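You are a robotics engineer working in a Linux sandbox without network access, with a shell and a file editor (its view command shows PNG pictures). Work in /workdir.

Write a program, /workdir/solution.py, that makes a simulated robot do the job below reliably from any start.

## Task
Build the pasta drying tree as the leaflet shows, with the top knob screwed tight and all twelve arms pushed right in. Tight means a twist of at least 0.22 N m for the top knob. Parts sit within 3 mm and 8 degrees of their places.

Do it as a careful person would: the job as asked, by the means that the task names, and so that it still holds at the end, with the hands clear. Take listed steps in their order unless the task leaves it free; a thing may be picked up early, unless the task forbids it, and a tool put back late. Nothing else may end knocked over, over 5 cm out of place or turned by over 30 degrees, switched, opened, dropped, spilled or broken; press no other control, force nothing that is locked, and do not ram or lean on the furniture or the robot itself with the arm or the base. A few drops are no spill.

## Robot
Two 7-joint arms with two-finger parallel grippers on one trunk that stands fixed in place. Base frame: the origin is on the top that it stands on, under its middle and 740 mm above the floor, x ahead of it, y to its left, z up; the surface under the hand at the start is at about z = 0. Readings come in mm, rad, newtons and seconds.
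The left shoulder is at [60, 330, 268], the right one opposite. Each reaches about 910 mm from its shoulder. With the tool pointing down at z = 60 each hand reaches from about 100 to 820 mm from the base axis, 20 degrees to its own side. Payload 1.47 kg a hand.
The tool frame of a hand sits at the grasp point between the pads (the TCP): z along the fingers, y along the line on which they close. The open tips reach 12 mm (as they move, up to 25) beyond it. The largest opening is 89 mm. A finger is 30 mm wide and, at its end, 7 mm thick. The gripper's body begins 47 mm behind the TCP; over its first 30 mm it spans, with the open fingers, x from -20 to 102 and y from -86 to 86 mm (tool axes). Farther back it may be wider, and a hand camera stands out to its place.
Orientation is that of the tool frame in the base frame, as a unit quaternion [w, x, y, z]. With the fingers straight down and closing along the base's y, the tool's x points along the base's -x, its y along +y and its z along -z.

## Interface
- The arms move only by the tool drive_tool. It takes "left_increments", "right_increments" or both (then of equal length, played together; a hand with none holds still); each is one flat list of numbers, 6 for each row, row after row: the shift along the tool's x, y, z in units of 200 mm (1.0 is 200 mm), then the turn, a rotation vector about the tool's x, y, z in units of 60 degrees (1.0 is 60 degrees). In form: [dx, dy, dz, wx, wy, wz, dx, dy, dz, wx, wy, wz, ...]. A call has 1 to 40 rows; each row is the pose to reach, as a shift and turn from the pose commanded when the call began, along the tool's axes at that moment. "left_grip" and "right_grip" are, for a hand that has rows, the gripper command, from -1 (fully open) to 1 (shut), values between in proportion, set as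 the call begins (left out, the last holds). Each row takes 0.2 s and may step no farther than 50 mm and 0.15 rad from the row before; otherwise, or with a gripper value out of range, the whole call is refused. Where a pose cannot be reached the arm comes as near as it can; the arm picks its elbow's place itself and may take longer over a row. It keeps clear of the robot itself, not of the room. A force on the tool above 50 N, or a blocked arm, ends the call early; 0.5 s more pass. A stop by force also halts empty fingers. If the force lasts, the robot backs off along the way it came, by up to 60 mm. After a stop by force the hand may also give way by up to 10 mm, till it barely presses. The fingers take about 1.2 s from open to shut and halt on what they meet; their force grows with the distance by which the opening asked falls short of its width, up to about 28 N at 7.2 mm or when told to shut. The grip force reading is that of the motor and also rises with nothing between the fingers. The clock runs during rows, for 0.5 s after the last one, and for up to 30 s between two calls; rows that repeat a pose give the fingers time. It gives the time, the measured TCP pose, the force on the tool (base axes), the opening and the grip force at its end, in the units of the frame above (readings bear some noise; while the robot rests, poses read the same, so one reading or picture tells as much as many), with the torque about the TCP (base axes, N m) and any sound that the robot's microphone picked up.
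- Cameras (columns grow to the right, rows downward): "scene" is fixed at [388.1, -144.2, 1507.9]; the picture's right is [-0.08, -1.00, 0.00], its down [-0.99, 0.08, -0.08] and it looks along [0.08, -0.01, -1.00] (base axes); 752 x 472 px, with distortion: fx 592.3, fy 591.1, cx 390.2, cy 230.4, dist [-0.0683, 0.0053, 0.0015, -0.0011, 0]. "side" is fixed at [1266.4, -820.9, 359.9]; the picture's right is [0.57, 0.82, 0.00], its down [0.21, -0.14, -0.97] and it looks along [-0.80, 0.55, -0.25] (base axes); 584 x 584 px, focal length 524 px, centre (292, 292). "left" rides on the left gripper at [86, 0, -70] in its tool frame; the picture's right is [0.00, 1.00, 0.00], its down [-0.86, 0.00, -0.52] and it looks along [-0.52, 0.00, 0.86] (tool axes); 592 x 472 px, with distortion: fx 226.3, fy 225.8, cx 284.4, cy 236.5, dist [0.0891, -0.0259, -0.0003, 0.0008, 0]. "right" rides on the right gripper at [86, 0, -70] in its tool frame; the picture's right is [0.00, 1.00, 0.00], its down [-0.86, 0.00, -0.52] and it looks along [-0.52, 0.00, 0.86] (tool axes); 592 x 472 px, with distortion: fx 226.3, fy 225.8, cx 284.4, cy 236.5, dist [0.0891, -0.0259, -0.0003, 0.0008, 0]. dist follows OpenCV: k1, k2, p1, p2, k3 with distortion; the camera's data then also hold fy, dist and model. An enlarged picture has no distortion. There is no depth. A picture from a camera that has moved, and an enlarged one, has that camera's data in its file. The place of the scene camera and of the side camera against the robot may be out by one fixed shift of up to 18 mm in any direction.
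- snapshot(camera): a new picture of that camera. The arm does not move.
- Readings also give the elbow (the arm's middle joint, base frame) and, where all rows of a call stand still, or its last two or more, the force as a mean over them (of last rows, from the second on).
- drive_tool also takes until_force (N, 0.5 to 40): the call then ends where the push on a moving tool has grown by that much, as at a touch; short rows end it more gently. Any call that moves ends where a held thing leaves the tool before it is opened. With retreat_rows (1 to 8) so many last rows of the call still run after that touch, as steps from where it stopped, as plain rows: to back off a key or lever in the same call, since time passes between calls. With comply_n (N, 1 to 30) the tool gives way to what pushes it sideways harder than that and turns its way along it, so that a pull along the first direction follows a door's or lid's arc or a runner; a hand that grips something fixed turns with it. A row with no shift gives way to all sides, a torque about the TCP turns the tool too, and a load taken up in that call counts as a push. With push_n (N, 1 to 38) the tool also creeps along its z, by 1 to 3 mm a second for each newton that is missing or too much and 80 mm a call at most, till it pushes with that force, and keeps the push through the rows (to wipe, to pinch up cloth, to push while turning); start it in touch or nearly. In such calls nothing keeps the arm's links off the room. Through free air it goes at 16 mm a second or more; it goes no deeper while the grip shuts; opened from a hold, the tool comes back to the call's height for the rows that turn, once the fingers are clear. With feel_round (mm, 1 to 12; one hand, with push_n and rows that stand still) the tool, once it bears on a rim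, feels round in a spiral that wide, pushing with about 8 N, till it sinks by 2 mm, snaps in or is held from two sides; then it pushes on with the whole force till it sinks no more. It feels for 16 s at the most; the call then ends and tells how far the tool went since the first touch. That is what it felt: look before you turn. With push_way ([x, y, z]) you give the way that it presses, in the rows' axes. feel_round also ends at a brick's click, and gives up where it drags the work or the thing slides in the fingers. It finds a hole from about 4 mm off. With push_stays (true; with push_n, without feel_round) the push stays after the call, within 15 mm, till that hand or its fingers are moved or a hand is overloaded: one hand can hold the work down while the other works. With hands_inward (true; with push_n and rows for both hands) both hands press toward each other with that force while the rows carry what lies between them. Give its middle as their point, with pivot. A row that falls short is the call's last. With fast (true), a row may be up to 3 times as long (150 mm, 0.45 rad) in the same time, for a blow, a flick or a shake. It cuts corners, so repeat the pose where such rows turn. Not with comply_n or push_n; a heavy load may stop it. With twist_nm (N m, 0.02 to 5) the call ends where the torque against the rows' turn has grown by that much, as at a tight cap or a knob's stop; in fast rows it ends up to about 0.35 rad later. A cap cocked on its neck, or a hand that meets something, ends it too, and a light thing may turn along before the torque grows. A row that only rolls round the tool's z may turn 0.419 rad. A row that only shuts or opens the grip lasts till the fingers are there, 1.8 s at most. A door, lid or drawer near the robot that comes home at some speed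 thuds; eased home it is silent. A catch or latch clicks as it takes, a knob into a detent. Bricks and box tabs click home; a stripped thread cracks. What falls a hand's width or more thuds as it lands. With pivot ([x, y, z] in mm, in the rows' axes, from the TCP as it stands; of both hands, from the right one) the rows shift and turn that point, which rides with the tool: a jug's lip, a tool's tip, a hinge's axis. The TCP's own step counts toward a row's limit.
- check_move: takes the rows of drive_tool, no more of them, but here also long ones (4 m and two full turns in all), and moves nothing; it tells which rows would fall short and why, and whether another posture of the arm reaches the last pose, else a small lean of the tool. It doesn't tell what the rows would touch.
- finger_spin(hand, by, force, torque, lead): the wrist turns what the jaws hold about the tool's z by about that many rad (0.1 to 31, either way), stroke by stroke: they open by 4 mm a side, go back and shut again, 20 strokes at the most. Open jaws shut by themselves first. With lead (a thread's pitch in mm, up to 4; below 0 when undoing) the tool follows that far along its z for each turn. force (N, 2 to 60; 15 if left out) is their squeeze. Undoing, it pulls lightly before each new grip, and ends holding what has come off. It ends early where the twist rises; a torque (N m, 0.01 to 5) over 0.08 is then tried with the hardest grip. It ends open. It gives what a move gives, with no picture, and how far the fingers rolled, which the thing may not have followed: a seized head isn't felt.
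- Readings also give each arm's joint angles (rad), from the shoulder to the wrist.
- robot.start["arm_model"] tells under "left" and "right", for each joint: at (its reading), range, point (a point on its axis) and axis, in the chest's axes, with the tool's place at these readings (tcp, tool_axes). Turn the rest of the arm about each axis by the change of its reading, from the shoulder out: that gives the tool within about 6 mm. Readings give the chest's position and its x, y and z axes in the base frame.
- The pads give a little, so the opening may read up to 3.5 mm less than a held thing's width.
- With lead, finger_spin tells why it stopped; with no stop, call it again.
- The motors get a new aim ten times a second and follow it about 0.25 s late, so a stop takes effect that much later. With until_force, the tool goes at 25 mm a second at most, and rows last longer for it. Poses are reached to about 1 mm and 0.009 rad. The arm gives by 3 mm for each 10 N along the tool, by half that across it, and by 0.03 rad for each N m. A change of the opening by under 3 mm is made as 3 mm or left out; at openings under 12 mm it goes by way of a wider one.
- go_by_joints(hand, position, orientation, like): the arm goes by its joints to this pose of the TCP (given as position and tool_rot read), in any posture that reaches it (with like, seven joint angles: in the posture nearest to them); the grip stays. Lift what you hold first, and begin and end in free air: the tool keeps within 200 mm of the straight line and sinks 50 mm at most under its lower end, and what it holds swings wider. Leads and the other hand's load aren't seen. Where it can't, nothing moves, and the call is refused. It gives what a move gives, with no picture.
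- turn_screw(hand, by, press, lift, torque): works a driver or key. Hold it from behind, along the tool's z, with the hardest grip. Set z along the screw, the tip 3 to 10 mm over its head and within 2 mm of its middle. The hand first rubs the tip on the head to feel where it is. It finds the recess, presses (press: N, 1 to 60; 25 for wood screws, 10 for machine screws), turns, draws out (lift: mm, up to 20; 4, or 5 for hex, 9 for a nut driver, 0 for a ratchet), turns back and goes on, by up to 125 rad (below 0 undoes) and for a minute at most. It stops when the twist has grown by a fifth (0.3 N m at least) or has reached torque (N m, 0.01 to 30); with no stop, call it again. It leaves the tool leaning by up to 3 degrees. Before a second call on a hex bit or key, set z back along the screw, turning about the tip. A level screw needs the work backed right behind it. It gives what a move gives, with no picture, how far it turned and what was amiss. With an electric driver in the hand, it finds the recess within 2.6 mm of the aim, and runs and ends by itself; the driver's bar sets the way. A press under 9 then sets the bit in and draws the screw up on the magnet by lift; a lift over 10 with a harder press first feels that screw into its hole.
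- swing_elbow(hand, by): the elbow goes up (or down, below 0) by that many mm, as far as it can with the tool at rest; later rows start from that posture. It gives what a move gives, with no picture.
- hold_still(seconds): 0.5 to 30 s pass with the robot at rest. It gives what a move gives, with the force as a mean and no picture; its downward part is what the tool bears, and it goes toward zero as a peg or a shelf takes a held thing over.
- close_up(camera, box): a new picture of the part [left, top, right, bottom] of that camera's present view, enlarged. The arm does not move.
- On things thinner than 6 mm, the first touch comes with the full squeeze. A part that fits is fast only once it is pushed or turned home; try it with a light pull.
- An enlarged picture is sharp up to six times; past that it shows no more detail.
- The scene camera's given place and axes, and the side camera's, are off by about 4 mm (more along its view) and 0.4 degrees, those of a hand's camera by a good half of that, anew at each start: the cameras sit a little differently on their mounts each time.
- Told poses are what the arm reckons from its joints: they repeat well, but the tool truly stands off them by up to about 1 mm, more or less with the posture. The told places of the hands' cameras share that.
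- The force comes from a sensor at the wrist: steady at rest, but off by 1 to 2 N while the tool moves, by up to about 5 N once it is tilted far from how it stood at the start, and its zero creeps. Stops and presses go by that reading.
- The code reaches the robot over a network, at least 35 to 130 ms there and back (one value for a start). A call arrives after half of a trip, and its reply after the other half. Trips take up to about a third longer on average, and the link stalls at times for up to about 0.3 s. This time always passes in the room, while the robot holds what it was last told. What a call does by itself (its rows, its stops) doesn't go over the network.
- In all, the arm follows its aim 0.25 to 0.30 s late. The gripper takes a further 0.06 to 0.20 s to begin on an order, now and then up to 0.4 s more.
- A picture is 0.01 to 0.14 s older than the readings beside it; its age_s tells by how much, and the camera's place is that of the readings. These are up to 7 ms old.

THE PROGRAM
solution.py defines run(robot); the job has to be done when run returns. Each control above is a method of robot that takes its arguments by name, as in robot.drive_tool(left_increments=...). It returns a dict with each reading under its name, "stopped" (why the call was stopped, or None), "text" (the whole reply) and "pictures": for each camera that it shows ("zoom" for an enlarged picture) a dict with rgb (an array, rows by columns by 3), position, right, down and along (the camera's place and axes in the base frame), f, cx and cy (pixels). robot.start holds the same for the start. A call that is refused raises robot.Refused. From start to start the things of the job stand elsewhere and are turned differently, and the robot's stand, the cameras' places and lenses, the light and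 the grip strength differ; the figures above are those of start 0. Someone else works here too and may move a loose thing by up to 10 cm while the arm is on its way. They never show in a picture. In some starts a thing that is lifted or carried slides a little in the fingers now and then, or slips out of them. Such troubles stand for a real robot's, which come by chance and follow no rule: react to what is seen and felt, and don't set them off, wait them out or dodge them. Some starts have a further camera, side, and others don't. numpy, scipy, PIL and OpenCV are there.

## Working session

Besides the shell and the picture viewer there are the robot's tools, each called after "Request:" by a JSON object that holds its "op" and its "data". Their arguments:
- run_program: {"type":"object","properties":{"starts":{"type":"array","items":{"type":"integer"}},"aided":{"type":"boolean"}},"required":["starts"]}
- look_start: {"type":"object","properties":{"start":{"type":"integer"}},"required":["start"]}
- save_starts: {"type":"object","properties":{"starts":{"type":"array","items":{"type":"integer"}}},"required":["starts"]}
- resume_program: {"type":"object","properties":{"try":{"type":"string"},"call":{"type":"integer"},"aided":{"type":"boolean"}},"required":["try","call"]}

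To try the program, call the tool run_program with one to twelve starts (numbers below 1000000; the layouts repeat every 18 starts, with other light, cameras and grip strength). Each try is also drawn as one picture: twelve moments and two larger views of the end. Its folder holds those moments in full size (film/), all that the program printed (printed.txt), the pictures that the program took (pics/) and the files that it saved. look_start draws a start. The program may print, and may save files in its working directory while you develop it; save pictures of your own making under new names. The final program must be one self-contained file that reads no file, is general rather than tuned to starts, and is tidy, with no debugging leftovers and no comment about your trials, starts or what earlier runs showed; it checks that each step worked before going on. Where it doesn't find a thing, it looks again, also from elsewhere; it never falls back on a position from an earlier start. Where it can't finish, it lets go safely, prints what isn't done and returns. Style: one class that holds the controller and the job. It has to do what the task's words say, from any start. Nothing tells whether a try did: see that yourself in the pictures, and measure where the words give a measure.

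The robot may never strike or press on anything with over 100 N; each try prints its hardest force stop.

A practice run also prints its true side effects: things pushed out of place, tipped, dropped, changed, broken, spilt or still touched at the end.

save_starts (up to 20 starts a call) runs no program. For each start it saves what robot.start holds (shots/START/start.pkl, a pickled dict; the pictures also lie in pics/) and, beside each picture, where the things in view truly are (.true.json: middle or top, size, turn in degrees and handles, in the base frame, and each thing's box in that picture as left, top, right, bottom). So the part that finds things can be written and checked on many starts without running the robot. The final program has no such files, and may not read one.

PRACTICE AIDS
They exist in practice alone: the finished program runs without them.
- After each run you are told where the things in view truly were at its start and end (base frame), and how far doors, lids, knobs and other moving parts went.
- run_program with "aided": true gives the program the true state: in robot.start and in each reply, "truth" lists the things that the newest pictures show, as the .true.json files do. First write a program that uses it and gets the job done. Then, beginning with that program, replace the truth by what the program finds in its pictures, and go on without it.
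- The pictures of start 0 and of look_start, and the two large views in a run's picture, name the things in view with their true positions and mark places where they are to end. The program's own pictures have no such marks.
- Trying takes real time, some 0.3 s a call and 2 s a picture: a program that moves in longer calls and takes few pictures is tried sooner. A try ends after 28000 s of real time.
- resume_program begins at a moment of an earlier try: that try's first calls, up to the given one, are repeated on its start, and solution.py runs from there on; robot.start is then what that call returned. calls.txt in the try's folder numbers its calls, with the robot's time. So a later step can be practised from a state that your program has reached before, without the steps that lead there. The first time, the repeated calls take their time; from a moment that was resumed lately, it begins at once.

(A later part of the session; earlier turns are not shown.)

```bash
cd /workdir; cat src/d_robot.py
```

```text
class TreeBuilder:
    """Drives the robot and builds the tree. A step that fails raises RuntimeError and can be tried again."""

    def __init__(self, robot):
        self.robot = robot
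        self.now = robot.start
        self.random = np.random.default_rng(0)
        self.lens, self.mount = {}, {}  # for each hand: a whole picture of its camera, and that camera's place
        self.held = dict.fromkeys(HANDS)  # name and pose in the tool frame
        self.source = {}  # where each hand took its part
        self.passing = {}  # for each hand: does it hold its part only to lay it elsewhere
        self.zero = {}  # each hand's force reading in free air
        self.cloud = np.zeros((0, 3))  # points of the room
        self.known = np.zeros(MAP_SHAPE[:2], bool)  # cells that the robot has been over
        self.room = np.full(MAP_SHAPE, 999.)  # the distance to the nearest furniture, for each cell and height
        self.table = np.zeros(MAP_SHAPE[:2], bool)
        self.bare = np.zeros(MAP_SHAPE[:2], int)  # above 0 where most pictures showed nothing but table
        self.unseen = np.ones(MAP_SHAPE[:2])
        self.loose = []  # name, pose and certainty of the parts on the table
        self.phantoms = []  # name and place of sightings that a closer look did not bear out
        self.blocked = []  # the middle of a part and the fingertips' places, for each grip that failed
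        self.slots = []  # empty places in the racks
        self.detours = []  # the hands that lately laid an arm on the table because they could not reach such a place
        self.ready, self.gathered, self.setbacks = False, False, 0
        self.dead_ends = []  # postures that led nowhere during the present step
        self.site = self.ease = None  # where the tree is to stand, and the costs of the facings there
        self.tree = None  # the foot's frame, once it stands where the tree is built
        self.fitted, self.tight = [], False
        self.arms = {}  # for each filled hole: is its arm right in

    # ----- readings and plain moves

    def call(self, name, **arguments):
        reply = getattr(self.robot, name)(**arguments)
        if 'left_position' in reply:
            self.now = reply
        return reply

    def tool(self, hand):
        w, x, y, z = self.now[hand + '_tool_rot']
        return pose(self.now[hand + '_position'], Rotation.from_quat([x, y, z, w]).as_matrix())

    def joints(self, hand):
        return np.array(self.now[hand + '_joint angles'])

    def force(self, hand):
        return np.array(self.now[hand + '_force'])

    def opening(self, hand):
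        return self.now[hand + '_opening']

    def drive(self, rows, width=None, **options):
        """Plays equally long lists of tool poses, one for each hand given; tells whether they ran to their end."""
        for first in range(0, len(next(iter(rows.values()))), 40):
            arguments = dict(options)
            for hand, poses in rows.items():
                steps = [offset(inv(self.tool(hand)) @ T) / np.repeat([200, 60 * DEG], 3) for T in poses[first:first + 40]]
                arguments[hand + '_increments'] = np.ravel(steps).tolist()
                if width is not None:
                    arguments[hand + '_grip'] = float(np.clip(1 - width / 44.6, -1, 1))
            reply = self.call('drive_tool', **arguments)
            if reply['stopped'] or 'out of reach' in reply['text']:
                return False
        return True

    def move(self, goals, step=25., rest=1, **options):
        """Moves the tools straight to their goals, then rests for some rows."""
        ways = {hand: offset(inv(self.tool(hand)) @ T) for hand, T in goals.items()}
        n = 1 + int(max(max(np.linalg.norm(v[:3]) / step, np.linalg.norm(v[3:]) / .1) for v in ways.values()))
        rows = {hand: [self.tool(hand) @ nudge(v * min(i / n, 1)) for i in range(1, n + 1 + rest)] for hand, v in ways.items()}
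        for hand in (hand for hand in goals if np.linalg.norm(ways[hand][:3]) > 20):
            self.steer_elbow(hand, rows[hand])
        return self.drive(rows, **options)

    def go(self, goals, step=25., **options):
        """A move that has to arrive."""
        self.move(goals, step, **options)
        for hand, T in goals.items():
            if np.abs(offset(inv(T) @ self.tool(hand)) * np.repeat([1, 100], 3)).max() > 5:
                self.dead_ends.append((hand, self.joints(hand)))
                raise RuntimeError(f'the {hand} hand did not get to its place')

    def rise(self, hands, height, step=25., **options):
        return self.move({hand: shift(z=height) @ self.tool(hand) for hand in hands}, step, 0, **options)

    def grip(self, hands, width, rest=0):
        self.drive({hand: [self.tool(hand)] * (1 + rest) for hand in hands}, width)

    def lower(self, hand, goal, force, careful=(0, 12)):
        """Goes to goal till the tool meets something, slowest within the given distances from it; tells if it got there."""
        start, rows = self.tool(hand), []
        way = offset(inv(goal) @ start)
        whole = left = np.linalg.norm(way[:3])
        while left > 0:
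            left = max(0, left - (2 if careful[0] <= left - 2 <= careful[1] else 5))
            rows.append(goal @ nudge(way * left / whole))
        return self.drive({hand: rows + [goal]}, until_force=force)

    def tare(self, hands):
        self.grip(hands, None, 2)
        self.zero.update({hand: self.force(hand) for hand in hands})

    def press(self, frames, holds, force, floor=-np.inf):
        """Feeds parts into holes in short steps, giving way sideways, till they push with a force; below 0 it pulls.

        Each hand's frame has z out of its hole, and its hold is the part's pose in the tool frame. Two hands are
        kept in balance. It also ends where the sum of the parts' z sinks to floor. Returns these z and the pushes."""
        hands = list(frames)
        for step in range(40):
            errors = np.array([offset(inv(frames[hand]) @ self.tool(hand) @ holds[hand]) for hand in hands])
            felt = np.array([(self.force(hand) - self.zero[hand]) @ frames[hand][:3, :3] for hand in hands])
            heights, pushes = errors[:, 2], felt[:, 2]
            self.log('   ', force, errors[:, :3].ravel().round(1), np.degrees(errors[:, 3:]).ravel().round(1), felt.ravel().round(1))  #D
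            if step == 0:
                first = heights
            if force > 0:
                drifts = pushes.min() > 25 and np.ptp(heights - first) > 8
                there = pushes.min() > force - 1 or heights.sum() < floor or np.abs(felt[:, :2]).max() > 12 or drifts
            else:
                there = pushes.max() < force + 1 or (heights - first).max() > 24
            if there or (step and self.now['stopped']):
                break
            advance = np.clip(.55 * (np.clip(force, pushes.max() - 7, pushes.min() + 4) - pushes), -4, 2.2)
            if force > 0 and pushes.min() < .8:
                advance = np.where(pushes > 1.4, .55 * (1.4 - pushes), advance)
            if force > 0 and pushes.max() < 2:
                advance[heights < heights.max() - 4] = 0
                advance /= 5 if np.abs(errors[:, :2]).max() > 1.2 and step % 3 < 2 else 1
            slack = np.sign(felt[:, :2]) * np.maximum(np.abs(felt[:, :2]) - .6, 0) * (pushes < 8)[:, None]
            rows = {}
            for hand, error, aside, ahead in zip(hands, errors, .25 * slack, advance):
                goal = nudge(np.r_[.4 * error[:2] + aside, error[2] - ahead, .4 * error[3:]])
                rows[hand] = [frames[hand] @ goal @ inv(holds[hand])] * 2
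                frames[hand] = frames[hand] @ shift(*aside)
            self.drive(rows)
        return heights, pushes

    # ----- keeping clear

    def balls(self, hand, Q, width=None, load=None):
        """Centres and radii of balls that cover the arm, its fingers and what they carry."""
        half = (self.opening(hand) if width is None else width) / 2
        fingers = [(7, 0, side * y, z, r) for side in (1, -1)
                   for y, z, r in ((half + 3, 6, 16), (half + 16, -22, 20), (half / 2 + 36, -48, 20))]
        table = np.vstack([ARM_BALLS * [1, 1, MIRROR[hand][0], 1, 1], fingers])
        load = load or self.held[hand]
        if load:
            name, hold = load
            shell = cover(name)
            table = np.vstack([table, np.c_[np.full(len(shell), 7), put(hold, shell[:, :3]), shell[:, 3]]])
        P, R = link_frames(hand, Q)
        link = table[:, 0].astype(int)
        return P[:, link] + np.einsum('nkij,kj->nki', R[:, link], table[:, 1:4]), table[:, 4]

    def as_capsules(self, hand, q, **hand_state):
        centres, radii = self.balls(hand, q, **hand_state)
        return np.c_[centres[0], centres[0], radii]

    def clearance(self, hand, Q, things, other, floor=45., working=False, **hand_state):
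        """The least gap of each posture to the room, the things, the other arm and the arm's own root.

        At work the fingers and their load may come close to the table and the things."""
        centres, radii = self.balls(hand, Q, **hand_state)
        body = len(ARM_BALLS)
        near = slice(4, body if working else None)
        gaps = [capsule_gaps(centres[:, 4:], other) - radii[4:] - 15,
                capsule_gaps(centres[:, 4:], MAST) - radii[4:] - (0 if working else 8),
                capsule_gaps(centres[:, near], things) - radii[near] if len(things) else np.full((len(centres), 1), 999.),
                centres[:, near, 2][:, 5:] - radii[near][5:] - floor,
                (np.linalg.norm(centres[:, 17:, None] - centres[:, None, :9], axis=3) - radii[17:, None]
                 - radii[:9]).min(2) - 10]
        return np.min([gap.min(1) for gap in gaps + [self.room_gaps(centres, radii)]], 0)

    def room_gaps(self, centres, radii):
        """The gaps between the room and the moving balls of an arm, less the margins that they need."""
        cells = ((centres[:, 5:] - MAP_CORNER) / MAP_CELL).reshape(-1, 3).T
        free = ndimage.map_coordinates(self.room, cells, order=1, mode='nearest').reshape(len(centres), -1) - radii[5:]
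        # Next to the shoulder a small gap is enough, and the map shows walls nearer than they are.
        free[:, :2] = 3 * (free[:, :2] + 12 + 2 * min(len(self.dead_ends), 8))
        free[:, 2:12] -= 12
        return free

    def steer_elbow(self, hand, poses):
        """The elbow finds its own way along some tool poses. If that may lead into a wall, it is first swung a little."""
        def gaps(Q):
            return self.room_gaps(*self.balls(hand, Q))[:, 2:12].min(1)

        q = self.joints(hand)
        if gaps(q)[0] > 200:
            return
        Q = solve_joints(hand, self.tool(hand), 720)
        way = [np.vstack([q, Q[np.abs(Q - q).max(1) < .5]])]
        for T in poses:
            way.append(follow(hand, way[-1], T)[0])
        apart = np.abs(way[0][:, None] - way[0]).max(2)
        least = np.where(apart < .07, np.min([gaps(Q) for Q in way], 0), np.inf).min(1)
        bound, best = min(-8, gaps(q)[0] - 20), np.argmax(np.minimum(least, 20) - 40 * apart[0])
        if least[0] < bound:
            self.log('steer', hand, least[0], least[best], q, way[0][best])  #D
            if least[best] < bound - 10 or not self.swing(hand, way[0][best]):
                self.dead_ends.append((hand, q))
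                raise RuntimeError(f'the {hand} elbow has no room')

    def postures(self, hand, poses, things=None, other=None, floors=None, samples=90, **hand_state):
        """Rates the ways to pass through some tool poses: the first in free air, the others at work.

        Returns the costs and, for each way, its posture at every pose; the cheapest way comes first."""
        things = self.standing() if things is None else things
        other = self.as_capsules(OTHER[hand], self.joints(OTHER[hand]))[:4] if other is None else other
        Q = solve_joints(hand, poses[0], samples)
        Q = Q[(link_frames(hand, Q)[0][:, 3, 2] > 300) & (joint_room(Q).min(1) > .12)]
        ways, cost = Q[:, None], np.zeros(len(Q))
        for i, T in enumerate(poses):
            if not len(ways):
                break
            Q, there = follow(hand, ways[:, -1], T)
            gap = self.clearance(hand, Q, things, other, floors[i] if floors else 30 * (i == 0), i > 0, **hand_state)
            elbow = link_frames(hand, Q)[0][:, 3, 2]
            strain = (25 * (np.maximum(0, .55 - joint_room(Q)) ** 2).sum(1) + 12 * np.maximum(0, 1.1 - Q[:, 3]) ** 2
                      + (np.maximum(0, 40 - gap) / 18) ** 2 + (560 - elbow) / 90 + np.abs(Q - ways[:, -1]).max(1) ** 2)
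            ok = there & (gap > 6) & (joint_room(Q).min(1) > .12) & (Q[:, 3] > .65)
            ways, cost = np.concatenate([ways, Q[:, None]], 1)[ok], np.maximum(cost, strain)[ok]
        order = np.argsort(cost)
        return cost[order], ways[order, 1:]

    def route(self, hand, goal, floor, most):
        """A list of postures from the present one to goal, with straight free legs between them, or None."""
        start, things = self.joints(hand), self.standing()
        other = self.as_capsules(OTHER[hand], self.joints(OTHER[hand]))
        ends = self.clearance(hand, [start, goal], things, other, floor)

        def free(a, b):
            Q = np.linspace(a, b, int(np.abs(b - a).max() / .025) + 2)
            # The margin shrinks toward the two ends, down to what they have themselves.
            margin = np.min([gap - 1 + 2 * most * np.abs(Q - q).max(1) for gap, q in zip(ends, (start, goal))], 0)
            return (self.clearance(hand, Q, things, other, floor) > np.minimum(margin, most)).all()

        def escapes(q):
            T = tool_pose(hand, q)
            for back, rise in ((0, 130), (70, 0), (60, 100), (140, 40), (0, 260)):
                Q, there = follow(hand, q[None], shift(z=rise) @ T @ shift(z=-back))
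                if there[0] and joint_room(Q).min() > .05 and free(q, Q[0]):
                    yield Q[0], 0

        if ends[1] < -10:
            return None
        if free(start, goal):
            return [start, goal]
        trees = [[(start, None), *escapes(start)], [(goal, None), *escapes(goal)]]
        links = [(i, j) for i in range(len(trees[0])) for j in range(len(trees[1]))]
        link = next((pair for pair in links if free(trees[0][pair[0]][0], trees[1][pair[1]][0])), None)
        for attempt in range(900):
            if link:
                break
            side = attempt % 2
            spread = .5 + min(attempt / 200, 1.5)
            target = np.clip(start + (goal - start) * self.random.random() + self.random.normal(0, spread, 7),
                             LOWEST + .1, HIGHEST - .1)
            i = int(np.argmin([np.linalg.norm(q - target) for q, _ in trees[side]]))
            q = trees[side][i][0]
            new = q + (target - q) * min(1, .7 / np.linalg.norm(target - q))
            if link_frames(hand, new)[0][0, 3, 2] < 300 or not free(q, new):
                continue
            trees[side].append((new, i))
            j = int(np.argmin([np.linalg.norm(q - new) for q, _ in trees[1 - side]]))
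            if free(new, trees[1 - side][j][0]):
                link = (j, len(trees[1]) - 1) if side else (len(trees[0]) - 1, j)
        if not link:
            return None
        halves = []
        for tree, i in zip(trees, link):
            halves.append([])
            while i is not None:
                q, i = tree[i]
                halves[-1].append(q)
        path, short = halves[0][::-1] + halves[1], [start]
        while len(path) > 1:
            path = path[next(i for i in range(len(path) - 1, 0, -1) if i == 1 or free(path[0], path[i])):]
            short.append(path[0])
        return short

    def swing(self, hand, q):
        """Takes the arm by its joints to a posture close by; tells whether it got there."""
        T, came = tool_pose(hand, q), self.joints(hand)
        x, y, z, w = Rotation.from_matrix(T[:3, :3]).as_quat().tolist()
        try:
            reply = self.call('go_by_joints', hand=hand, position=T[:3, 3].tolist(), orientation=[w, x, y, z], like=q.tolist())
        except self.robot.Refused:
            return False
        if self.held[hand]:
            self.still_holds(hand)
        if reply['stopped'] and 'left the tool' not in reply['text']:
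            self.move({hand: tool_pose(hand, .3 * came + .7 * self.joints(hand))})
            raise RuntimeError(f'the {hand} arm met something')
        return np.abs(self.joints(hand) - q).max() < .35

    def travel(self, hand, goal, floor=45.):
        """Takes the arm to the posture goal through free air; tells whether it got there."""
        for stride in (1., .5, .25):
            path = self.route(hand, goal, floor, 28) or self.route(hand, goal, floor, max(10 - len(self.dead_ends), 4))
            if path is None:
                break
            if all(self.swing(hand, q) for a, b in zip(path, path[1:])
                   for q in np.linspace(a, b, int(np.abs(b - a).max() / stride) + 2)[1:]):
                return True
        self.log('no route', hand, goal, path is None)  #D
        self.dead_ends.append((hand, goal))
        return False

    def distinct(self, hand, cost, ways, most, inertia=.12):
        """Some clearly different ways that are cheap and near to the arm's posture, with their costs."""
        if not len(cost):
            return cost, ways
        cost, chosen = cost + inertia * ((ways[:, 0] - self.joints(hand)) ** 2).sum(1), []
        cost += 5 * sum(np.abs(ways[:, 0] - q).max(1) < .5 for other, q in self.dead_ends if other == hand)
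        for i in np.argsort(cost):
            if len(chosen) < most and all(np.abs(ways[i, 0] - ways[j, 0]).max() > .2 + 1.5 / most for j in chosen):
                chosen.append(i)
        return cost[chosen], ways[chosen]

    def make_way(self, hand, zone, margin=45):
        """Takes an arm out of a zone of capsules, unless it is clear of it."""
        def gaps(Q):
            centres, radii = self.balls(hand, Q)
            return (capsule_gaps(centres[:, 4:], zone) - radii[4:] + 15 * (np.arange(4, len(radii)) < 7)).min(1)

        if gaps(self.joints(hand))[0] > margin:
            return
        other = self.as_capsules(OTHER[hand], self.joints(OTHER[hand]))
        outward = np.sign(SHOULDER[hand][1])
        options = [self.postures(hand, [downward(SHOULDER[hand] + radius * heading(outward * way * DEG) + rise * UP, side * DEG)],
                                 other=other, samples=30)
                   for radius, rise in ((260, 260), (400, 220)) for way in (-10, 20, 50, 80) for side in (0, 120, 240)]
        cost, ways = (np.concatenate(part) for part in zip(*options))
        if len(cost):
            cost = cost + (np.maximum(0, margin + 80 - gaps(ways[:, 0])) / 40) ** 2
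            any(self.travel(hand, way[0]) for way in self.distinct(hand, cost, ways, 3)[1])

    def enter(self, hand, way, view=()):
        """Takes the arm to the first posture of a way, with the other arm clear of that way and of a view."""
        zone = np.vstack([self.as_capsules(hand, q) for q in way] + list(view))
        self.make_way(OTHER[hand], zone, 30)
        if self.travel(hand, way[0]):
            return True
        passage = [self.as_capsules(hand, q) for q in np.linspace(self.joints(hand), way[0], 6)]
        self.make_way(OTHER[hand], np.vstack([zone] + passage), 120)
        return self.travel(hand, way[0])

    def try_reach(self, hand, poses, view=(), **options):
        """Takes the tool to the first of the poses, in a posture from which it can pass through the others."""
        return any(self.enter(hand, way, view) for way in self.distinct(hand, *self.postures(hand, poses, **options), 3)[1])

    def reach(self, hand, poses, view=(), **options):
        """The same, where it has to get there."""
        if not self.try_reach(hand, poses, view, **options):
            raise RuntimeError(f'the {hand} hand found no way')

    def effort(self, hand, poses, **options):
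        """The cost of the best way through some poses, from where the arm is."""
        return min(self.distinct(hand, *self.postures(hand, poses, samples=45, **options), 1)[0], default=np.inf)

    def standing(self):
        """Capsules for as much of the tree as is built."""
        if self.tree is None:
            return np.zeros((0, 7))
        return np.array([capsule(name, self.tree @ SEATS[name]) for name in self.fitted]
                        + [capsule('arm', self.tree @ hole_frame(hole) @ shift(z=HOME + 3)) for hole in self.arms]
                        ).reshape(-1, 7)
```

```bash
cd /workdir; sed -n 1,260p src/f_job.py
```

```text
    # ----- taking and putting down

    def grips(self, name, T, awkward):
        """Poses of the tool in a loose part's frame; awkward ones serve only to bring the part to a better place."""
        if name not in RODS:
            return [downward(UP * (GRIPS[name][2] - 12 + 7 * np.sin(lean)), side * 30 * DEG, lean) @ shift(z=-12)
                    for lean in np.array((0, 25, 45) if awkward else (0,)) * DEG for side in range(12)
                    if name != 'foot' or side % 6 in (0, 1, 5)]
        along, above = dict(post=(120, 8), wand=(95, 16), arm=(75, None))[name]
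        if awkward:
            spots, leans = ((75, 123, 27, 138, 12), (0, 25, 45, 58)) if name == 'arm' else ((along,), (0, 25, 45))
            return [table_grip(name, T, spot, lean * DEG, flip) for spot in spots for lean in leans for flip in (0, np.pi)]
        if name == 'arm':
            return ([ARM_GRIP, END_FOR_END @ ARM_GRIP] if self.racked(T)
                    else [table_grip(name, T, 75 + 25 * np.cos(flip), 30 * DEG, flip) for flip in (0, np.pi)])
        return [rod_grip(along, max(above, 27 - middle(name, T)[2]), lean * DEG) for lean in (40, 30, 50)]

    def best_grip(self, hand, part, awkward, things=None):
        """The cost of the best way in which a hand can take a part, and that grip."""
        name, T, _ = part
        width, best = GRIPS[name][1], (np.inf, None)
        others = [capsule(*other[:2]) for other in self.loose if other is not part] + [np.r_[[-1e4] * 6, 0]]
        if self.tree is not None:
            others.append(np.r_[put(self.tree, [0 * UP, 20 * UP]).ravel(), bulk('foot')[2]])
        failed = [tips for place, tips in self.blocked if np.linalg.norm((place - middle(name, T))[:2]) < 15]
        for i, grip in enumerate(self.grips(name, T, awkward)):
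            at = finger_ends(T @ grip, width)
            cost = (np.clip(13 - capsule_gaps(at, np.array(others)).min(), 0, 20) / 3) ** 2
            cost += 20 * sum(np.linalg.norm(at - tips[:, None], axis=2).min() < 14 for tips in failed)
            if awkward:
                cost += 4 * (1 + (T @ grip)[2, 2]) * (1 + 3 * (name in RODS)) + abs(grip[2, 3] - 75) / 9 * (name == 'arm')
            elif name in ('post', 'wand'):
                cost += 3 * (i > 0)
            if name not in RODS:
                cost += 2 * (self.bare[cells_under(at)] <= 0).mean()
            if cost < best[0]:
                cost += self.effort(hand, [short_of(name, T @ grip, 70), T @ grip], things=things, width=width)
                best = min(best, (cost, grip), key=lambda option: option[0])
        return best

    def hover(self, hand, part, grip):
        """Brings the open hand over a part and measures that part."""
        name, T, _ = part
        above = short_of(name, T @ grip, 70)
        view = [np.r_[middle(name, T), put(above, CAMERA[:3, 3]), 70]]
        if self.opening(hand) > GRIPS[name][1] + 20:
            self.grip([hand], GRIPS[name][1])
        self.reach(hand, [above, T @ grip], view, width=GRIPS[name][1])
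        self.move({hand: above}, width=GRIPS[name][1], rest=2)
        return self.measure(hand, part)

    def take(self, hand, part, awkward):
        """Takes the part under the hand, with the grip that is nearest to the hand's pose."""
        name, T, _ = part
        goal = min((T @ grip for grip in self.grips(name, T, awkward)),
                   key=lambda G: np.linalg.norm(offset(inv(self.tool(hand)) @ short_of(name, G, 70)) * np.repeat([1, 900], 3)))
        if name not in RODS:
            goal = pose(put(goal, 12 * UP), self.tool(hand)[:3, :3]) @ shift(z=-12)
        self.move({hand: short_of(name, goal, 42)})
        if not self.lower(hand, goal, 5):
            self.rise([hand], 1.5)
        there = np.linalg.norm((self.tool(hand) - goal)[:3, 3]) < 6 + 3 * (self.setbacks > 3)
        if there:
            self.grip([hand], 0, 2)
        self.log('take', hand, name, offset(inv(goal) @ self.tool(hand))[:3], self.opening(hand))  #D
        self.forget(part)
        if not there or abs(self.opening(hand) - GRIPS[name][0]) > 3.5:
            self.grip([hand], GRIPS[name][1])
            self.move({hand: short_of(name, goal, 80)})
            self.blocked.append((middle(name, T), finger_ends(goal, GRIPS[name][1])))
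            self.phantoms.append((name, middle(name, T)))
            self.note(name, T, 2.)
            raise RuntimeError(f'the {hand} hand did not get hold of the {name}')
        if name == 'arm' and T[:3, 2] @ goal[:3, 0] > 0:
            T = T @ END_FOR_END
        hold, self.source[hand], self.passing[hand] = inv(self.tool(hand)) @ T, T, awkward and name != 'foot'
        centre = (0, 0, np.clip(inv(hold)[2, 3], 0, length(name)))
        self.held[hand] = name, shift(y=-put(hold, centre)[1]) @ hold
        if name not in RODS:
            self.bare[distance_from(part, MAP) < 20] = 2
        elif name == 'arm' and not self.racked(T):
            self.bare = np.where(distance_from(part, MAP) < 28, self.bare.clip(0), self.bare)
        if name != 'foot':
            self.rise([hand], 12, 6)
            self.move({hand: short_of(name, self.tool(hand), 70)}, rest=0)
            self.still_holds(hand)

    def let_go(self, hand, back=0., up=75.):
        """Opens the fingers and takes them clear: back along themselves, then up."""
        self.grip([hand], GRIPS[self.held[hand][0]][1], 1)
        self.held[hand] = None
        if back:
            self.move({hand: self.tool(hand) @ shift(z=-back)}, 15, 0)
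        self.rise([hand], up, 15)

    def put_away(self, hand, user, avoid=None):
        """Lays the held part where the hand named user can take it well: an arm into a rack, if one has room."""
        def way(T):
            return [shift(z=80) @ T @ inv(hold), T @ inv(hold)]

        name, hold = self.held[hand]
        options = [(0, T) for T in self.handy_places(HANDS if self.detours else {hand, user}, name, avoid)] + [(15, self.source[hand])]
        options = [(cost + min(self.best_grip(user, (name, T, 0), False)[0], 20), T) for cost, T in options]
        between_rails = name == 'arm' and abs(put(inv(hold), 18 * UP)[2] - 75) < 28
        for slot in self.slots * bool(between_rails):
            cost = self.best_grip(user, (name, slot, 0), False)[0] + self.crowding(middle(name, slot)) - 16 - 8 * len(self.detours)
            options += [(cost, slot), (cost, slot @ END_FOR_END)]
        place = min(options, key=lambda option: option[0] + self.effort(hand, way(option[1])))[1]
        self.log('put_away', hand, user, name, middle(name, place))  #D
        self.reach(hand, way(place))
        self.check_hold(hand)
        goal = place @ inv(self.held[hand][1])
        self.move({hand: shift(z=30) @ goal})
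        self.lower(hand, shift(z=-1.5) @ goal, 3)
        self.let_go(hand)
        self.note(name, place, 2.)
        self.detours = self.detours + [hand] if self.slots and not self.racked(place) else []
        self.slots = [T for T in self.slots if np.linalg.norm(middle('arm', T) - middle(name, place)) > 15]

    def crowding(self, places):
        """How much the tree, once it has its arms, is in the way of a hand at some places."""
        return 0. if self.tree is None else np.maximum(0, 300 - np.linalg.norm((places - self.tree[:3, 3])[..., :2], axis=-1)) / 10

    def inland(self, points):
        """How far some points lie from the table's edge."""
        return ndimage.distance_transform_edt(hull(self.table))[cells_under(points)] * MAP_CELL

    def free_room(self, ignore=()):
        """For each cell of the map, the radius of the bare table around it, if some parts were gone."""
        bare, taken = self.bare > 0, np.zeros(MAP_SHAPE[:2], bool)
        for part in self.loose:
            gaps = distance_from(part, MAP)
            if any(part is gone for gone in ignore):
                bare |= gaps < 28
            else:
                taken |= gaps < 4
        if self.tree is not None:
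            taken |= np.linalg.norm(MAP - self.tree[:3, 3] * (1, 1, 0), axis=2) < 110
        bare = ndimage.median_filter(bare & ~taken, 3) & ndimage.binary_erosion(self.table, iterations=2)
        return ndimage.distance_transform_edt(bare) * MAP_CELL

    def handy_places(self, hands, name, avoid):
        """Some poses on the bare table for a part, well within the reach of some hands."""
        free = self.free_room() > (38 if name in RODS else 52)
        if avoid is not None:
            free &= np.linalg.norm(MAP - avoid, axis=2) > (200 if name in RODS else 140)
        spots, places = MAP[free], []
        cost = np.max([np.abs(np.linalg.norm((spots - SHOULDER[hand])[:, :2], axis=1) - 420) for hand in hands], 0)
        cost += np.maximum(0, 200 - spots[:, 0]) + self.crowding(spots) * (20 if name in RODS else 5)
        cost += 3 * np.maximum(0, 150 - self.inland(spots)) * (name in RODS)
        for at in spots[np.argsort(cost + 80 * self.random.random(len(cost)))]:
            for angle in np.arange(6) * 60 * DEG + self.random.random():
                T = (level(at + bulk(name)[2] * UP, heading(angle)) @ shift(z=-length(name) / 2) if name in RODS
                     else shift(*at) @ turn(z=angle))
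                places += [T] * bool(free[cells_under(put(T, np.linspace(0, length(name), 9)[:, None] * UP))].all())
            if len(places) >= 24:
                break
        return places

    def holder(self, name):
        return next((hand for hand in HANDS if self.held[hand] and self.held[hand][0] == name), None)

    def best_take(self, part, awkward, later=None):
        """Cost, hand and grip of the best way to take a part; later tells each hand's cost of what follows."""
        options = [(cost + (later[hand] if later else 0), hand, grip) for hand in HANDS if not self.held[hand]
                   for cost, grip in [self.best_grip(hand, part, awkward)]]
        self.log('  takes', part[0], awkward, later, [(h, round(c, 1)) for c, h, _ in options])  #D
        return min(options, key=lambda option: option[0], default=(np.inf, None, None))

    def pick_up(self, part, awkward, later=None):
        """Takes a part with the hand that suits it best, and returns that hand."""
        cost, hand, grip = self.best_take(part, awkward, later)
        if cost == np.inf:
            self.forget(part)
            self.suspect(middle(*part[:2]), 130)
            raise RuntimeError(f'the {part[0]} is out of reach')
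        self.take(hand, self.hover(hand, part, grip), awkward)
        return hand

    # ----- the foot and the trunk

    def movable(self):
        """The parts that may be laid elsewhere to make room for the foot: those that lie in no rack or cradle."""
        return [part for part in self.loose if part[0] not in RODS or part[0] == 'arm' and part[2] > 1 and not self.racked(part[1])]

    def rack_cost(self, site):
        """How hard it is for the hands to get at a few places in the racks, once the whole tree stands at a site."""
        arms, things = [part for part in self.loose if part[0] == 'arm' and self.racked(part[1])], envelope(shift(*site), 2)
        costs = [sorted([self.best_grip(hand, part, False, things)[0] for part in arms] + [12] * 3)[:3] for hand in HANDS]
        return (np.clip(costs, 3, 12) - 3).mean()

    def choose_site(self, foot):
        """A place for the tree at which the hands can face each other, away from the shoulders and the rods."""
        def apart(point):
            return np.linalg.norm((places - point)[:, :2], axis=1)

        def beyond(value, scale):
            return (np.maximum(0, value) / scale) ** 2

        here, room = foot[1][:3, 3] * (1, 1, 0), self.free_room(self.movable())
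        places, room = np.vstack([here, MAP[room > 72]]), np.r_[99, room[room > 72]]
        obstacles = sum(distance_from(part, places) < 105 if any(part is other for other in self.movable())
                        else beyond(97 - distance_from(part, places), 2) for part in self.loose if part is not foot and part[2] > .5)
        sweep = np.minimum(capsule_gaps(places + 223 * UP, MAST[5:]), self.room[..., 22][cells_under(places)] + 10)
        toil = ((apart(here) > 0) * (2.5 + apart(here) / 400 + obstacles + beyond(97 - room, 6)) + beyond(172 - sweep, 2)
                + sum(beyond(335 - apart(SHOULDER[hand]), 18) for hand in HANDS)
                + sum(np.maximum(0, 240 - apart(middle(name, T))) / {'arm': 120, 'wand': 80}.get(name, np.inf)
                      for name, T, _ in self.loose))
        x, y = places[:, 0], np.abs(places[:, 1])
        guess = toil + beyond(330 - x, 70) + beyond(x - 480, 60) + beyond(y - 230, 70)
        rated = []
        for i in np.argsort(guess):
            if len(rated) < 12 and all(np.linalg.norm(places[i] - place) > 35 for _, place in rated):
                rated.append((1.5 * (self.facing_costs(places[i]).min() + self.rack_cost(places[i])) + toil[i], places[i]))
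                self.log('site', places[i], rated[-1][0], toil[i], room[i])  #D
                if min(cost for cost, _ in rated) < guess[i] + 1:
                    break
        cost, site = min(rated, key=lambda option: option[0])
        if cost > 18 and self.setbacks < 2:
            self.suspect((300, 0, 0), 300)
            self.glance(self.unseen * self.table * (self.bare <= 0))
            raise RuntimeError('no good place for the tree is known')
        return site

    def place_foot(self):
        """Leaves the foot where it is or, if the tree could not be built there, clears a better place or brings it there."""
        if not self.holder('foot'):
            foot = self.find('foot')
            self.site = self.choose_site(foot)
            if np.linalg.norm(self.site[:2] - foot[1][:2, 3]) < 1:
                self.forget(foot)
                self.tree = foot[1]
                return
            obstacles = [part for part in self.movable() if part is not foot and distance_from(part, self.site[None]) < 105]
            for part in obstacles:
                hand = self.pick_up(part, True, {hand: farness(hand, part) / 30 for hand in HANDS})
                self.put_away(hand, hand, self.site)
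            if obstacles:
                self.glance(np.float32(np.linalg.norm(MAP - self.site, axis=2) < 100))
                return
            later = {hand: min(self.effort(hand, [downward(self.site + z * UP, side) for z in (110, 45)]) for side in range(6))
                     for hand in HANDS}
            self.pick_up(self.find('foot'), True, later)
        hand = self.holder('foot')
        self.carry_foot(hand)
        T = self.tool(hand) @ self.held[hand][1]
        self.let_go(hand)
        foot = self.measure(hand, ('foot', shift(*T[:2, 3]) @ turn(z=bearing(T[:3, 0])), 1))
        if np.linalg.norm(foot[1][:3, 3] - self.site) > 15:
            raise RuntimeError('the foot did not get to its place')
        self.forget(foot)
        self.tree = foot[1]

    def carry_foot(self, hand):
        """Carries the heavy foot to the site, upright and low over the table, and sets it down."""
        def carried(spin):
            return [shift(*place + height * UP) @ turn(z=angle) @ shift(*-here) @ self.tool(hand)
                    for place, angle in zip(way, np.linspace(0, spin, len(way)))]
```

```bash
cd /workdir; sed -n 261,500p src/f_job.py; cat src/h_main.py
```

```text
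        def leeway(spin):
            Q, least = self.joints(hand)[None], 1.
            for T in carried(spin)[2::3]:
                Q, there = follow(hand, Q, T)
                least = min(least, joint_room(Q).min() if there[0] else -1, Q[0, 3] - .4)
            return min(least, .5) - abs(spin) / 20

        here = (self.tool(hand) @ self.held[hand][1])[:3, 3] * (1, 1, 0)
        posts = np.array([(0, 0, 0, 0, 0, 0, 55)] + [np.r_[np.tile(SHOULDER[h] * (1, 1, 0), 2), 64] for h in HANDS])
        ways = [np.vstack([np.linspace(here, via, 12, False), np.linspace(via, self.site, 24)])
                for via in [(2 * here + self.site) / 3] + [here + 150 * heading(k * 15 * DEG) for k in range(24)]]
        way = max(ways, key=lambda way: min(capsule_gaps(way[3:], posts).min(), 110)
                  - np.linalg.norm(np.diff(way, axis=0), axis=1).sum() / 100)
        height = 8 if (self.free_room()[cells_under(way)] > 80).all() else 50
        rows = carried(max(np.arange(-120, 121, 30) * DEG, key=leeway))
        self.make_way(OTHER[hand], np.array([np.r_[place, place + 400 * UP, 130] for place in way[::5]]))
        self.rise([hand], height, 5)
        for first in range(0, 36, 9):
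            self.still_holds(hand)
            if not self.drive({hand: rows[first:first + 9]}):
                break
        self.still_holds(hand)
        self.lower(hand, shift(z=-height - 3) @ self.tool(hand), 14)

    def gather(self):
        """Lays the parts nearer that the tree would keep the hands from, and stray arms that could roll off the table."""
        def exposed(name, T, _):
            return name == 'arm' and not self.racked(T) and self.inland(put(T, [0 * UP, 150 * UP])).min() < 75

        def shut_out(part):
            things = envelope(self.tree, 2 * (part[0] == 'arm' and not self.crowding(middle(*part[:2]))))
            return not any(self.best_grip(hand, part, awkward, things)[0] < 16 for hand in HANDS for awkward in (False, True))

        for part in list(self.loose):
            if self.setbacks < 3 and part[2] > .6 and (exposed(*part) or shut_out(part)) and self.best_take(part, True)[0] < np.inf:
                hand = self.pick_up(part, True)
                self.put_away(hand, hand)
        self.gathered = True

    def seatings(self, name, hold):
        """For each turn in which a part fits: that turn, and the tool's poses on the way there."""
        entry = 44 if name in RODS else 294
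        heights = np.array([entry + (60 if name in RODS else 65), entry + 30, SEATS[name][2, 3] + 6 * (name == 'cherry')])
        count = 6 if name in ('post', 'cherry', 'walnut') else 12
        for spin in np.arange(count) * 2 * np.pi / count:
            poses = [self.tree @ shift(SEATS[name][0, 3], 0, z) @ turn(z=spin) @ inv(hold) for z in heights]
            after = [shift(z=-55)] * (name in RODS) + [turn(z=roll) for roll in (1.2, 0, -1.2)] * (name == 'knob')
            yield spin, poses + [poses[-1] @ T for T in after]

    def best_seating(self, hand, name, hold):
        """Cost, turn and tool poses of the best way to fit a part; the wand's fingers have to pass the post."""
        options = [(self.effort(hand, poses, load=(name, hold), things=self.standing()[int(name not in RODS):])
                    + 6 * max(0, .3 + poses[-1][:3, 2] @ self.tree[:3, 0]) * (name == 'wand'), spin, poses)
                   for spin, poses in self.seatings(name, hold)]
        return min(options, key=lambda option: option[0])

    def over_tree(self):
        """The space that a hand needs over the tree, as capsules."""
        return [np.r_[put(self.tree, [300 * UP, 500 * UP]).ravel(), 125]]

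    def mount_part(self, name):
        """Puts one of the trunk's parts in its place. The knob stays in the fingers."""
        later = {hand: self.best_seating(hand, name, inv(self.grips(name, shift(z=22), False)[0]))[0] for hand in HANDS}
        user = min(HANDS, key=later.get)
        if not self.holder(name):
            part = self.find(name)
            if self.best_take(part, False, later)[0] > self.best_take(part, True)[0] + later[user] + 6:
                self.put_away(self.pick_up(part, True), user)
            self.pick_up(self.find(name), False, later)
        hand = self.holder(name)
        hold = self.held[hand][1]
        _, spin, poses = self.best_seating(hand, name, hold)
        entry = shift(SEATS[name][0, 3], 0, 44 if name in RODS else 294)
        view = [np.r_[put(self.tree @ entry, (0, 0, 0)), put(poses[0], CAMERA[:3, 3]), 50]] + self.over_tree()
        self.passing[hand] = self.setbacks % 2 == 1
        self.reach(hand, poses, view, things=self.standing()[int(name not in RODS):])
        if name == 'knob':
            self.screw(hand, self.free_roll(hand, -1))
            spin = bearing((inv(self.tree) @ self.tool(hand) @ hold)[:3, 0])
        aim, beyond = self.aim_part(hand, entry, spin)
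        if not any(self.slide_in(hand, shift(*aside * beyond) @ aim) for aside in (0, 2.3, -2.3, 4.6, -4.6)):
            self.rise([hand], 60, 15)
            raise RuntimeError(f'the {name} does not go in')
        self.passing[hand] = False
        if name in RODS:
            self.drop_rod(hand)
        elif name != 'knob':
            self.let_go(hand, up=365 - self.tool(hand)[2, 3])
        self.fitted.append(name)

    def aim_part(self, hand, entry, spin):
        """Holds a part over its place. Returns its pose as it enters, and the way in which the camera is least sure."""
        name, hold = self.held[hand]
        frame = self.tree @ entry
        self.go({hand: frame @ shift(z=14 if name in RODS else 65) @ turn(z=spin) @ inv(hold)}, 15)
        if name == 'post':
            shapes, shown, sigma = [(SHAPES['foot'], inv(entry))], (26, -26, 4), [6, 6, .5, 1e-4, 1e-4, .08]
        elif name == 'wand':
            shapes, shown, sigma = [(CUP, shift(z=-26))], (20, -26, 4), [4, 4, .5, 1e-4, 1e-4, 1e-4]
        else:
            shapes, shown, sigma = [(self.stack(185), inv(entry))], (30, -75, 4), [4, 4, .5, .01, .01, .05]
        picture = self.check_hold(hand, put(frame, np.vstack([rim(shown[0], False, 8)[0] + z * UP for z in shown[1:]])))
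        frame = self.locate(hand, picture, shapes, frame, sigma)[0]
        if name != 'wand':
            self.tree = frame @ inv(entry)
            self.tree[2, 3] = 0
        return frame @ turn(z=spin), unit((frame - picture['eye'])[:3, 3] * (1, 1, 0))

    def slide_in(self, hand, frame):
        """Lowers the held part from the pose at which it enters; tells whether it went in. If not, it is lifted again."""
        name, hold = self.held[hand]
        self.move({hand: frame @ shift(z=10) @ inv(hold)}, 15, 0)
        self.move({hand: frame @ shift(z=4) @ inv(hold)}, 4)
        self.tare([hand])
        seat = SEATS[name][2, 3] - (44 if name in RODS else 294) + {'cherry': 6, 'knob': 7.5}.get(name, 0)
        frames, holds = {hand: frame}, {hand: hold}
        for _ in range(4):
            careful = (0, 100) if name in RODS + ('knob',) else (-seat - 16, 100)
            self.lower(hand, frames[hand] @ shift(z=seat - 2 * (name != 'cherry')) @ inv(hold), 5, careful)
            self.still_holds(hand)
            height = (inv(frame) @ self.tool(hand) @ hold)[2, 3]
            self.log('seat', name, height, height - seat, self.force(hand))  #D
            if name == 'knob':
                return self.start_thread(hand)
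            if height < (-7 if name == 'post' else seat + 2.5):
                return True
            if not self.wriggle(frames, holds, height - 2.5):
                break
        self.rise([hand], 6 - self.press(frames, holds, 0)[0][0], 5)
        return False

    def wriggle(self, frames, holds, floor):
        """Turns a part that is stuck to and fro under a light push; tells whether it sank to floor."""
        hand, = frames
        twists = [side * (base + step) for base in range(0, 6 + 12 * min(self.setbacks, 2), 6)
                  for side in (1, -1) for step in (3, 6)]
        for change in np.diff([0] + twists) * DEG:
            if self.press(frames, holds, 6, floor)[0][0] < floor:
                return True
            turned = frames[hand] @ turn(z=change)
            self.move({hand: turned @ inv(frames[hand]) @ self.tool(hand)})
            frames[hand] = turned
        return self.press(frames, holds, 6, floor)[0][0] < floor

    def drop_rod(self, hand):
        """Lets the post or the wand, which a firm grip may jam, slide home by its weight, and makes sure that it did."""
        name, gripping = self.held[hand][0], self.tool(hand)
        seat = self.tree @ SEATS[name]
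        self.grip([hand], GRIPS[name][0] + 6, 2)
        self.let_go(hand, 55, 40)
        picture = self.picture(hand, put(seat, [(x, y, z) for x in (-20, 20) for y in (-20, 20) for z in (15, .9 * length(name))]))
        x, share = fit(lambda x: [(SHAPES[name], seat @ nudge(x), picture)], [2, 2, 8, .02, .02, .05])
        self.log('stands', name, x[:3], np.degrees(x[3:]), share)  #D
        self.draw(picture, [(SHAPES[name], seat @ nudge(x))])  #D
        if share[0] < .4:
            self.suspect(self.tree[:3, 3], 250)
            raise RuntimeError(f'the {name} does not stand')
        if name == 'post' and x[2] > 4:
            self.move({hand: gripping @ shift(z=-40)})
            self.move({hand: gripping}, 10)
            self.grip([hand], 0, 1)
            self.held[hand] = name, inv(self.tool(hand)) @ seat @ nudge(x)
            self.rise([hand], 60, 8)
            raise RuntimeError('the post is stuck')

    def free_roll(self, hand, side):
        """How far the tool can roll to one side, with the arm, which swings along, clear of everything."""
        things, other = self.standing(), self.as_capsules(OTHER[hand], self.joints(OTHER[hand]))
        Q, angle = self.joints(hand)[None], 0.
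        least = min(10, self.clearance(hand, Q, things, other, 0, True)[0] - 5)
        while side * (Q[0] * MIRROR[hand])[6] < 2.2 and abs(angle) < 6:
            Q, there = follow(hand, Q, self.tool(hand) @ turn(z=angle + side * .15))
            if not there[0] or joint_room(Q).min() < .1 or self.clearance(hand, Q, things, other, 0, True)[0] < least:
                break
            angle += side * .15
        return angle

    def screw(self, hand, angle, lead=0., rest=0, **options):
        """Turns the tool clockwise about the tree's axis and lowers it along a thread; tells whether it got there."""
        angles = np.linspace(0, -angle, int(abs(angle) / .14) + 2)[1:]
        rows = [self.tree @ shift(z=lead * a / (2 * np.pi)) @ turn(z=a) @ inv(self.tree) @ self.tool(hand) for a in angles]
        return self.drive({hand: rows + rows[-1:] * rest}, **options)

    def bear_down(self, hand, force):
        """Pushes what the hand holds straight down with a force."""
        self.press({hand: shift(*self.tool(hand)[:3, 3])}, {hand: pose(R=self.tool(hand)[:3, :3].T)}, force)

    def start_thread(self, hand):
        """Gives the knob a first turn, and tells by a light pull whether its thread has caught."""
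        self.bear_down(hand, 4)
        self.screw(hand, self.free_roll(hand, 1), PITCH, twist_nm=.15)
        self.bear_down(hand, 0)
        self.move({hand: shift(z=3) @ self.tool(hand)}, 3, 3)
        caught = (self.force(hand) - self.zero[hand])[2] < -.9
        self.log('thread', self.force(hand) - self.zero[hand], self.tool(hand)[:3, 3], self.joints(hand))  #D
        self.rise([hand], -3 if caught else 6, 3)
        if not caught:
            self.screw(hand, self.free_roll(hand, -1), twist_nm=.15)
        return caught

    def screw_knob(self):
        """Turns the knob down in strokes till it is tight. Bearing down on it keeps the foot from turning along."""
        def twist():
            return self.now[hand + '_torque'][2] - free

        hand = self.holder('knob')
        if not hand:
            self.fitted.remove('knob')
            raise RuntimeError('the knob is gone')
        for _ in range(40):
            self.grip([hand], 48)
            T, back = self.tool(hand), self.free_roll(hand, -1)
            centred = downward(np.r_[self.tree[:2, 3], T[2, 3]], bearing(T[:3, 0]))
            self.move({hand: centred}, rest=0)
            self.drive({hand: [self.tool(hand) @ turn(z=a) for a in np.linspace(0, back, int(abs(back) / .4) + 2)[1:]]})
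            self.tare([hand])
            free = self.now[hand + '_torque'][2]
            self.grip([hand], 0, 1)
            self.still_holds(hand)
            ran = self.screw(hand, self.free_roll(hand, 1), PITCH, twist_nm=.12)
            self.log('stroke', self.tool(hand)[:3, 3], self.joints(hand), self.force(hand), round(twist(), 3), self.opening(hand), ran)  #D
            if not ran:
                self.bear_down(hand, 8)
                twists = []
                while len(twists) < 20 and max(twists, default=0) < .3:
                    self.screw(hand, .03, rest=2)
                    twists.append(twist())
                self.log('twists', np.array(twists), self.force(hand), self.tool(hand)[:3, 3])  #D
                if max(twists) > .26:
                    self.tight = True
                    self.let_go(hand, up=60)
                    return
        raise RuntimeError('the knob does not get tight')

    # ----- the whole job

    def prepare(self):
        """Raises the hands, measures their cameras, maps the room and looks for the parts."""
        if not self.known.any():
            goals = {}
            for hand in HANDS:
                out = (self.tool(hand)[:3, 3] - SHOULDER[hand]) * (1, 1, 0)
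                goals[hand] = pose(SHOULDER[hand] * (1, 1, 0) + unit(out) * min(np.linalg.norm(out), 560)
                                   + (430 + 30 * self.setbacks) * UP, self.tool(hand)[:3, :3])
            self.move(goals, 35, width=90)
            for hand in HANDS:
                self.calibrate(hand)
            for hand in HANDS:
                self.chart(hand, min((self.tool(hand) @ shift(y=y) for y in (90, -90)),
                                     key=lambda T: np.linalg.norm(T[:3, 3] - SHOULDER[hand])))
        self.search(LOOKS, 10, .6)
        self.log('loose', sorted((name, middle(name, T).round().tolist(), round(c, 2)) for name, T, c in self.loose))  #D
        self.ready = True

    def steps_left(self):
        """What remains to be done, in the leaflet's order: words and action for each step."""
        steps = [('look for the parts', self.prepare)] * (not self.ready)
        steps += [('stand the foot', self.place_foot)] * (self.tree is None)
        steps += [('bring far parts nearer', self.gather)] * (not self.gathered)
        steps += [(f'fit the {name}', partial(self.mount_part, name)) for name in SEATS if name not in self.fitted]
        steps += [('screw the knob tight', self.screw_knob)] * (not self.tight)
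        loose = sum(not self.arms.get(hole) for hole in range(12))
        return steps + [(f'push in {loose} arms', self.fit_pair)] * bool(loose)

    def build(self):
        """Works through the steps. One that fails is tried again, several times."""
        for _ in range(70):
            if not self.steps_left() or self.setbacks > 8:
                break
            words, step = self.steps_left()[0]
            self.checkpoint(words)  #D
            try:
                for hand in (hand for hand in HANDS if self.held[hand] and self.passing[hand]):
                    self.put_away(hand, hand)
                step()
                self.setbacks, self.dead_ends = 0, []
            except (RuntimeError, self.robot.Refused) as trouble:
                print(f'Could not {words}: {trouble}')
                self.setbacks += 1
        self.finish()
        if self.steps_left():
            print('Not done:', '; '.join(words for words, _ in self.steps_left()))
        else:
            print('The tree is built.')

    def finish(self):
        """Puts down what the hands still hold and takes them clear."""
        for hand in HANDS:
            for _ in range(3):
                try:
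                    if self.held[hand] and self.held[hand][0] in self.fitted + ['foot']:
                        self.let_go(hand)
                    elif self.held[hand]:
                        self.put_away(hand, hand)
                    if self.tree is not None:
                        self.make_way(hand, np.array([np.r_[self.tree[:3, 3], put(self.tree, 200 * UP), 170]]))
                    break
                except (RuntimeError, self.robot.Refused) as trouble:
                    print(f'Could not clear the {hand} hand: {trouble}')


def run(robot):
    TreeBuilder(robot).build()
```

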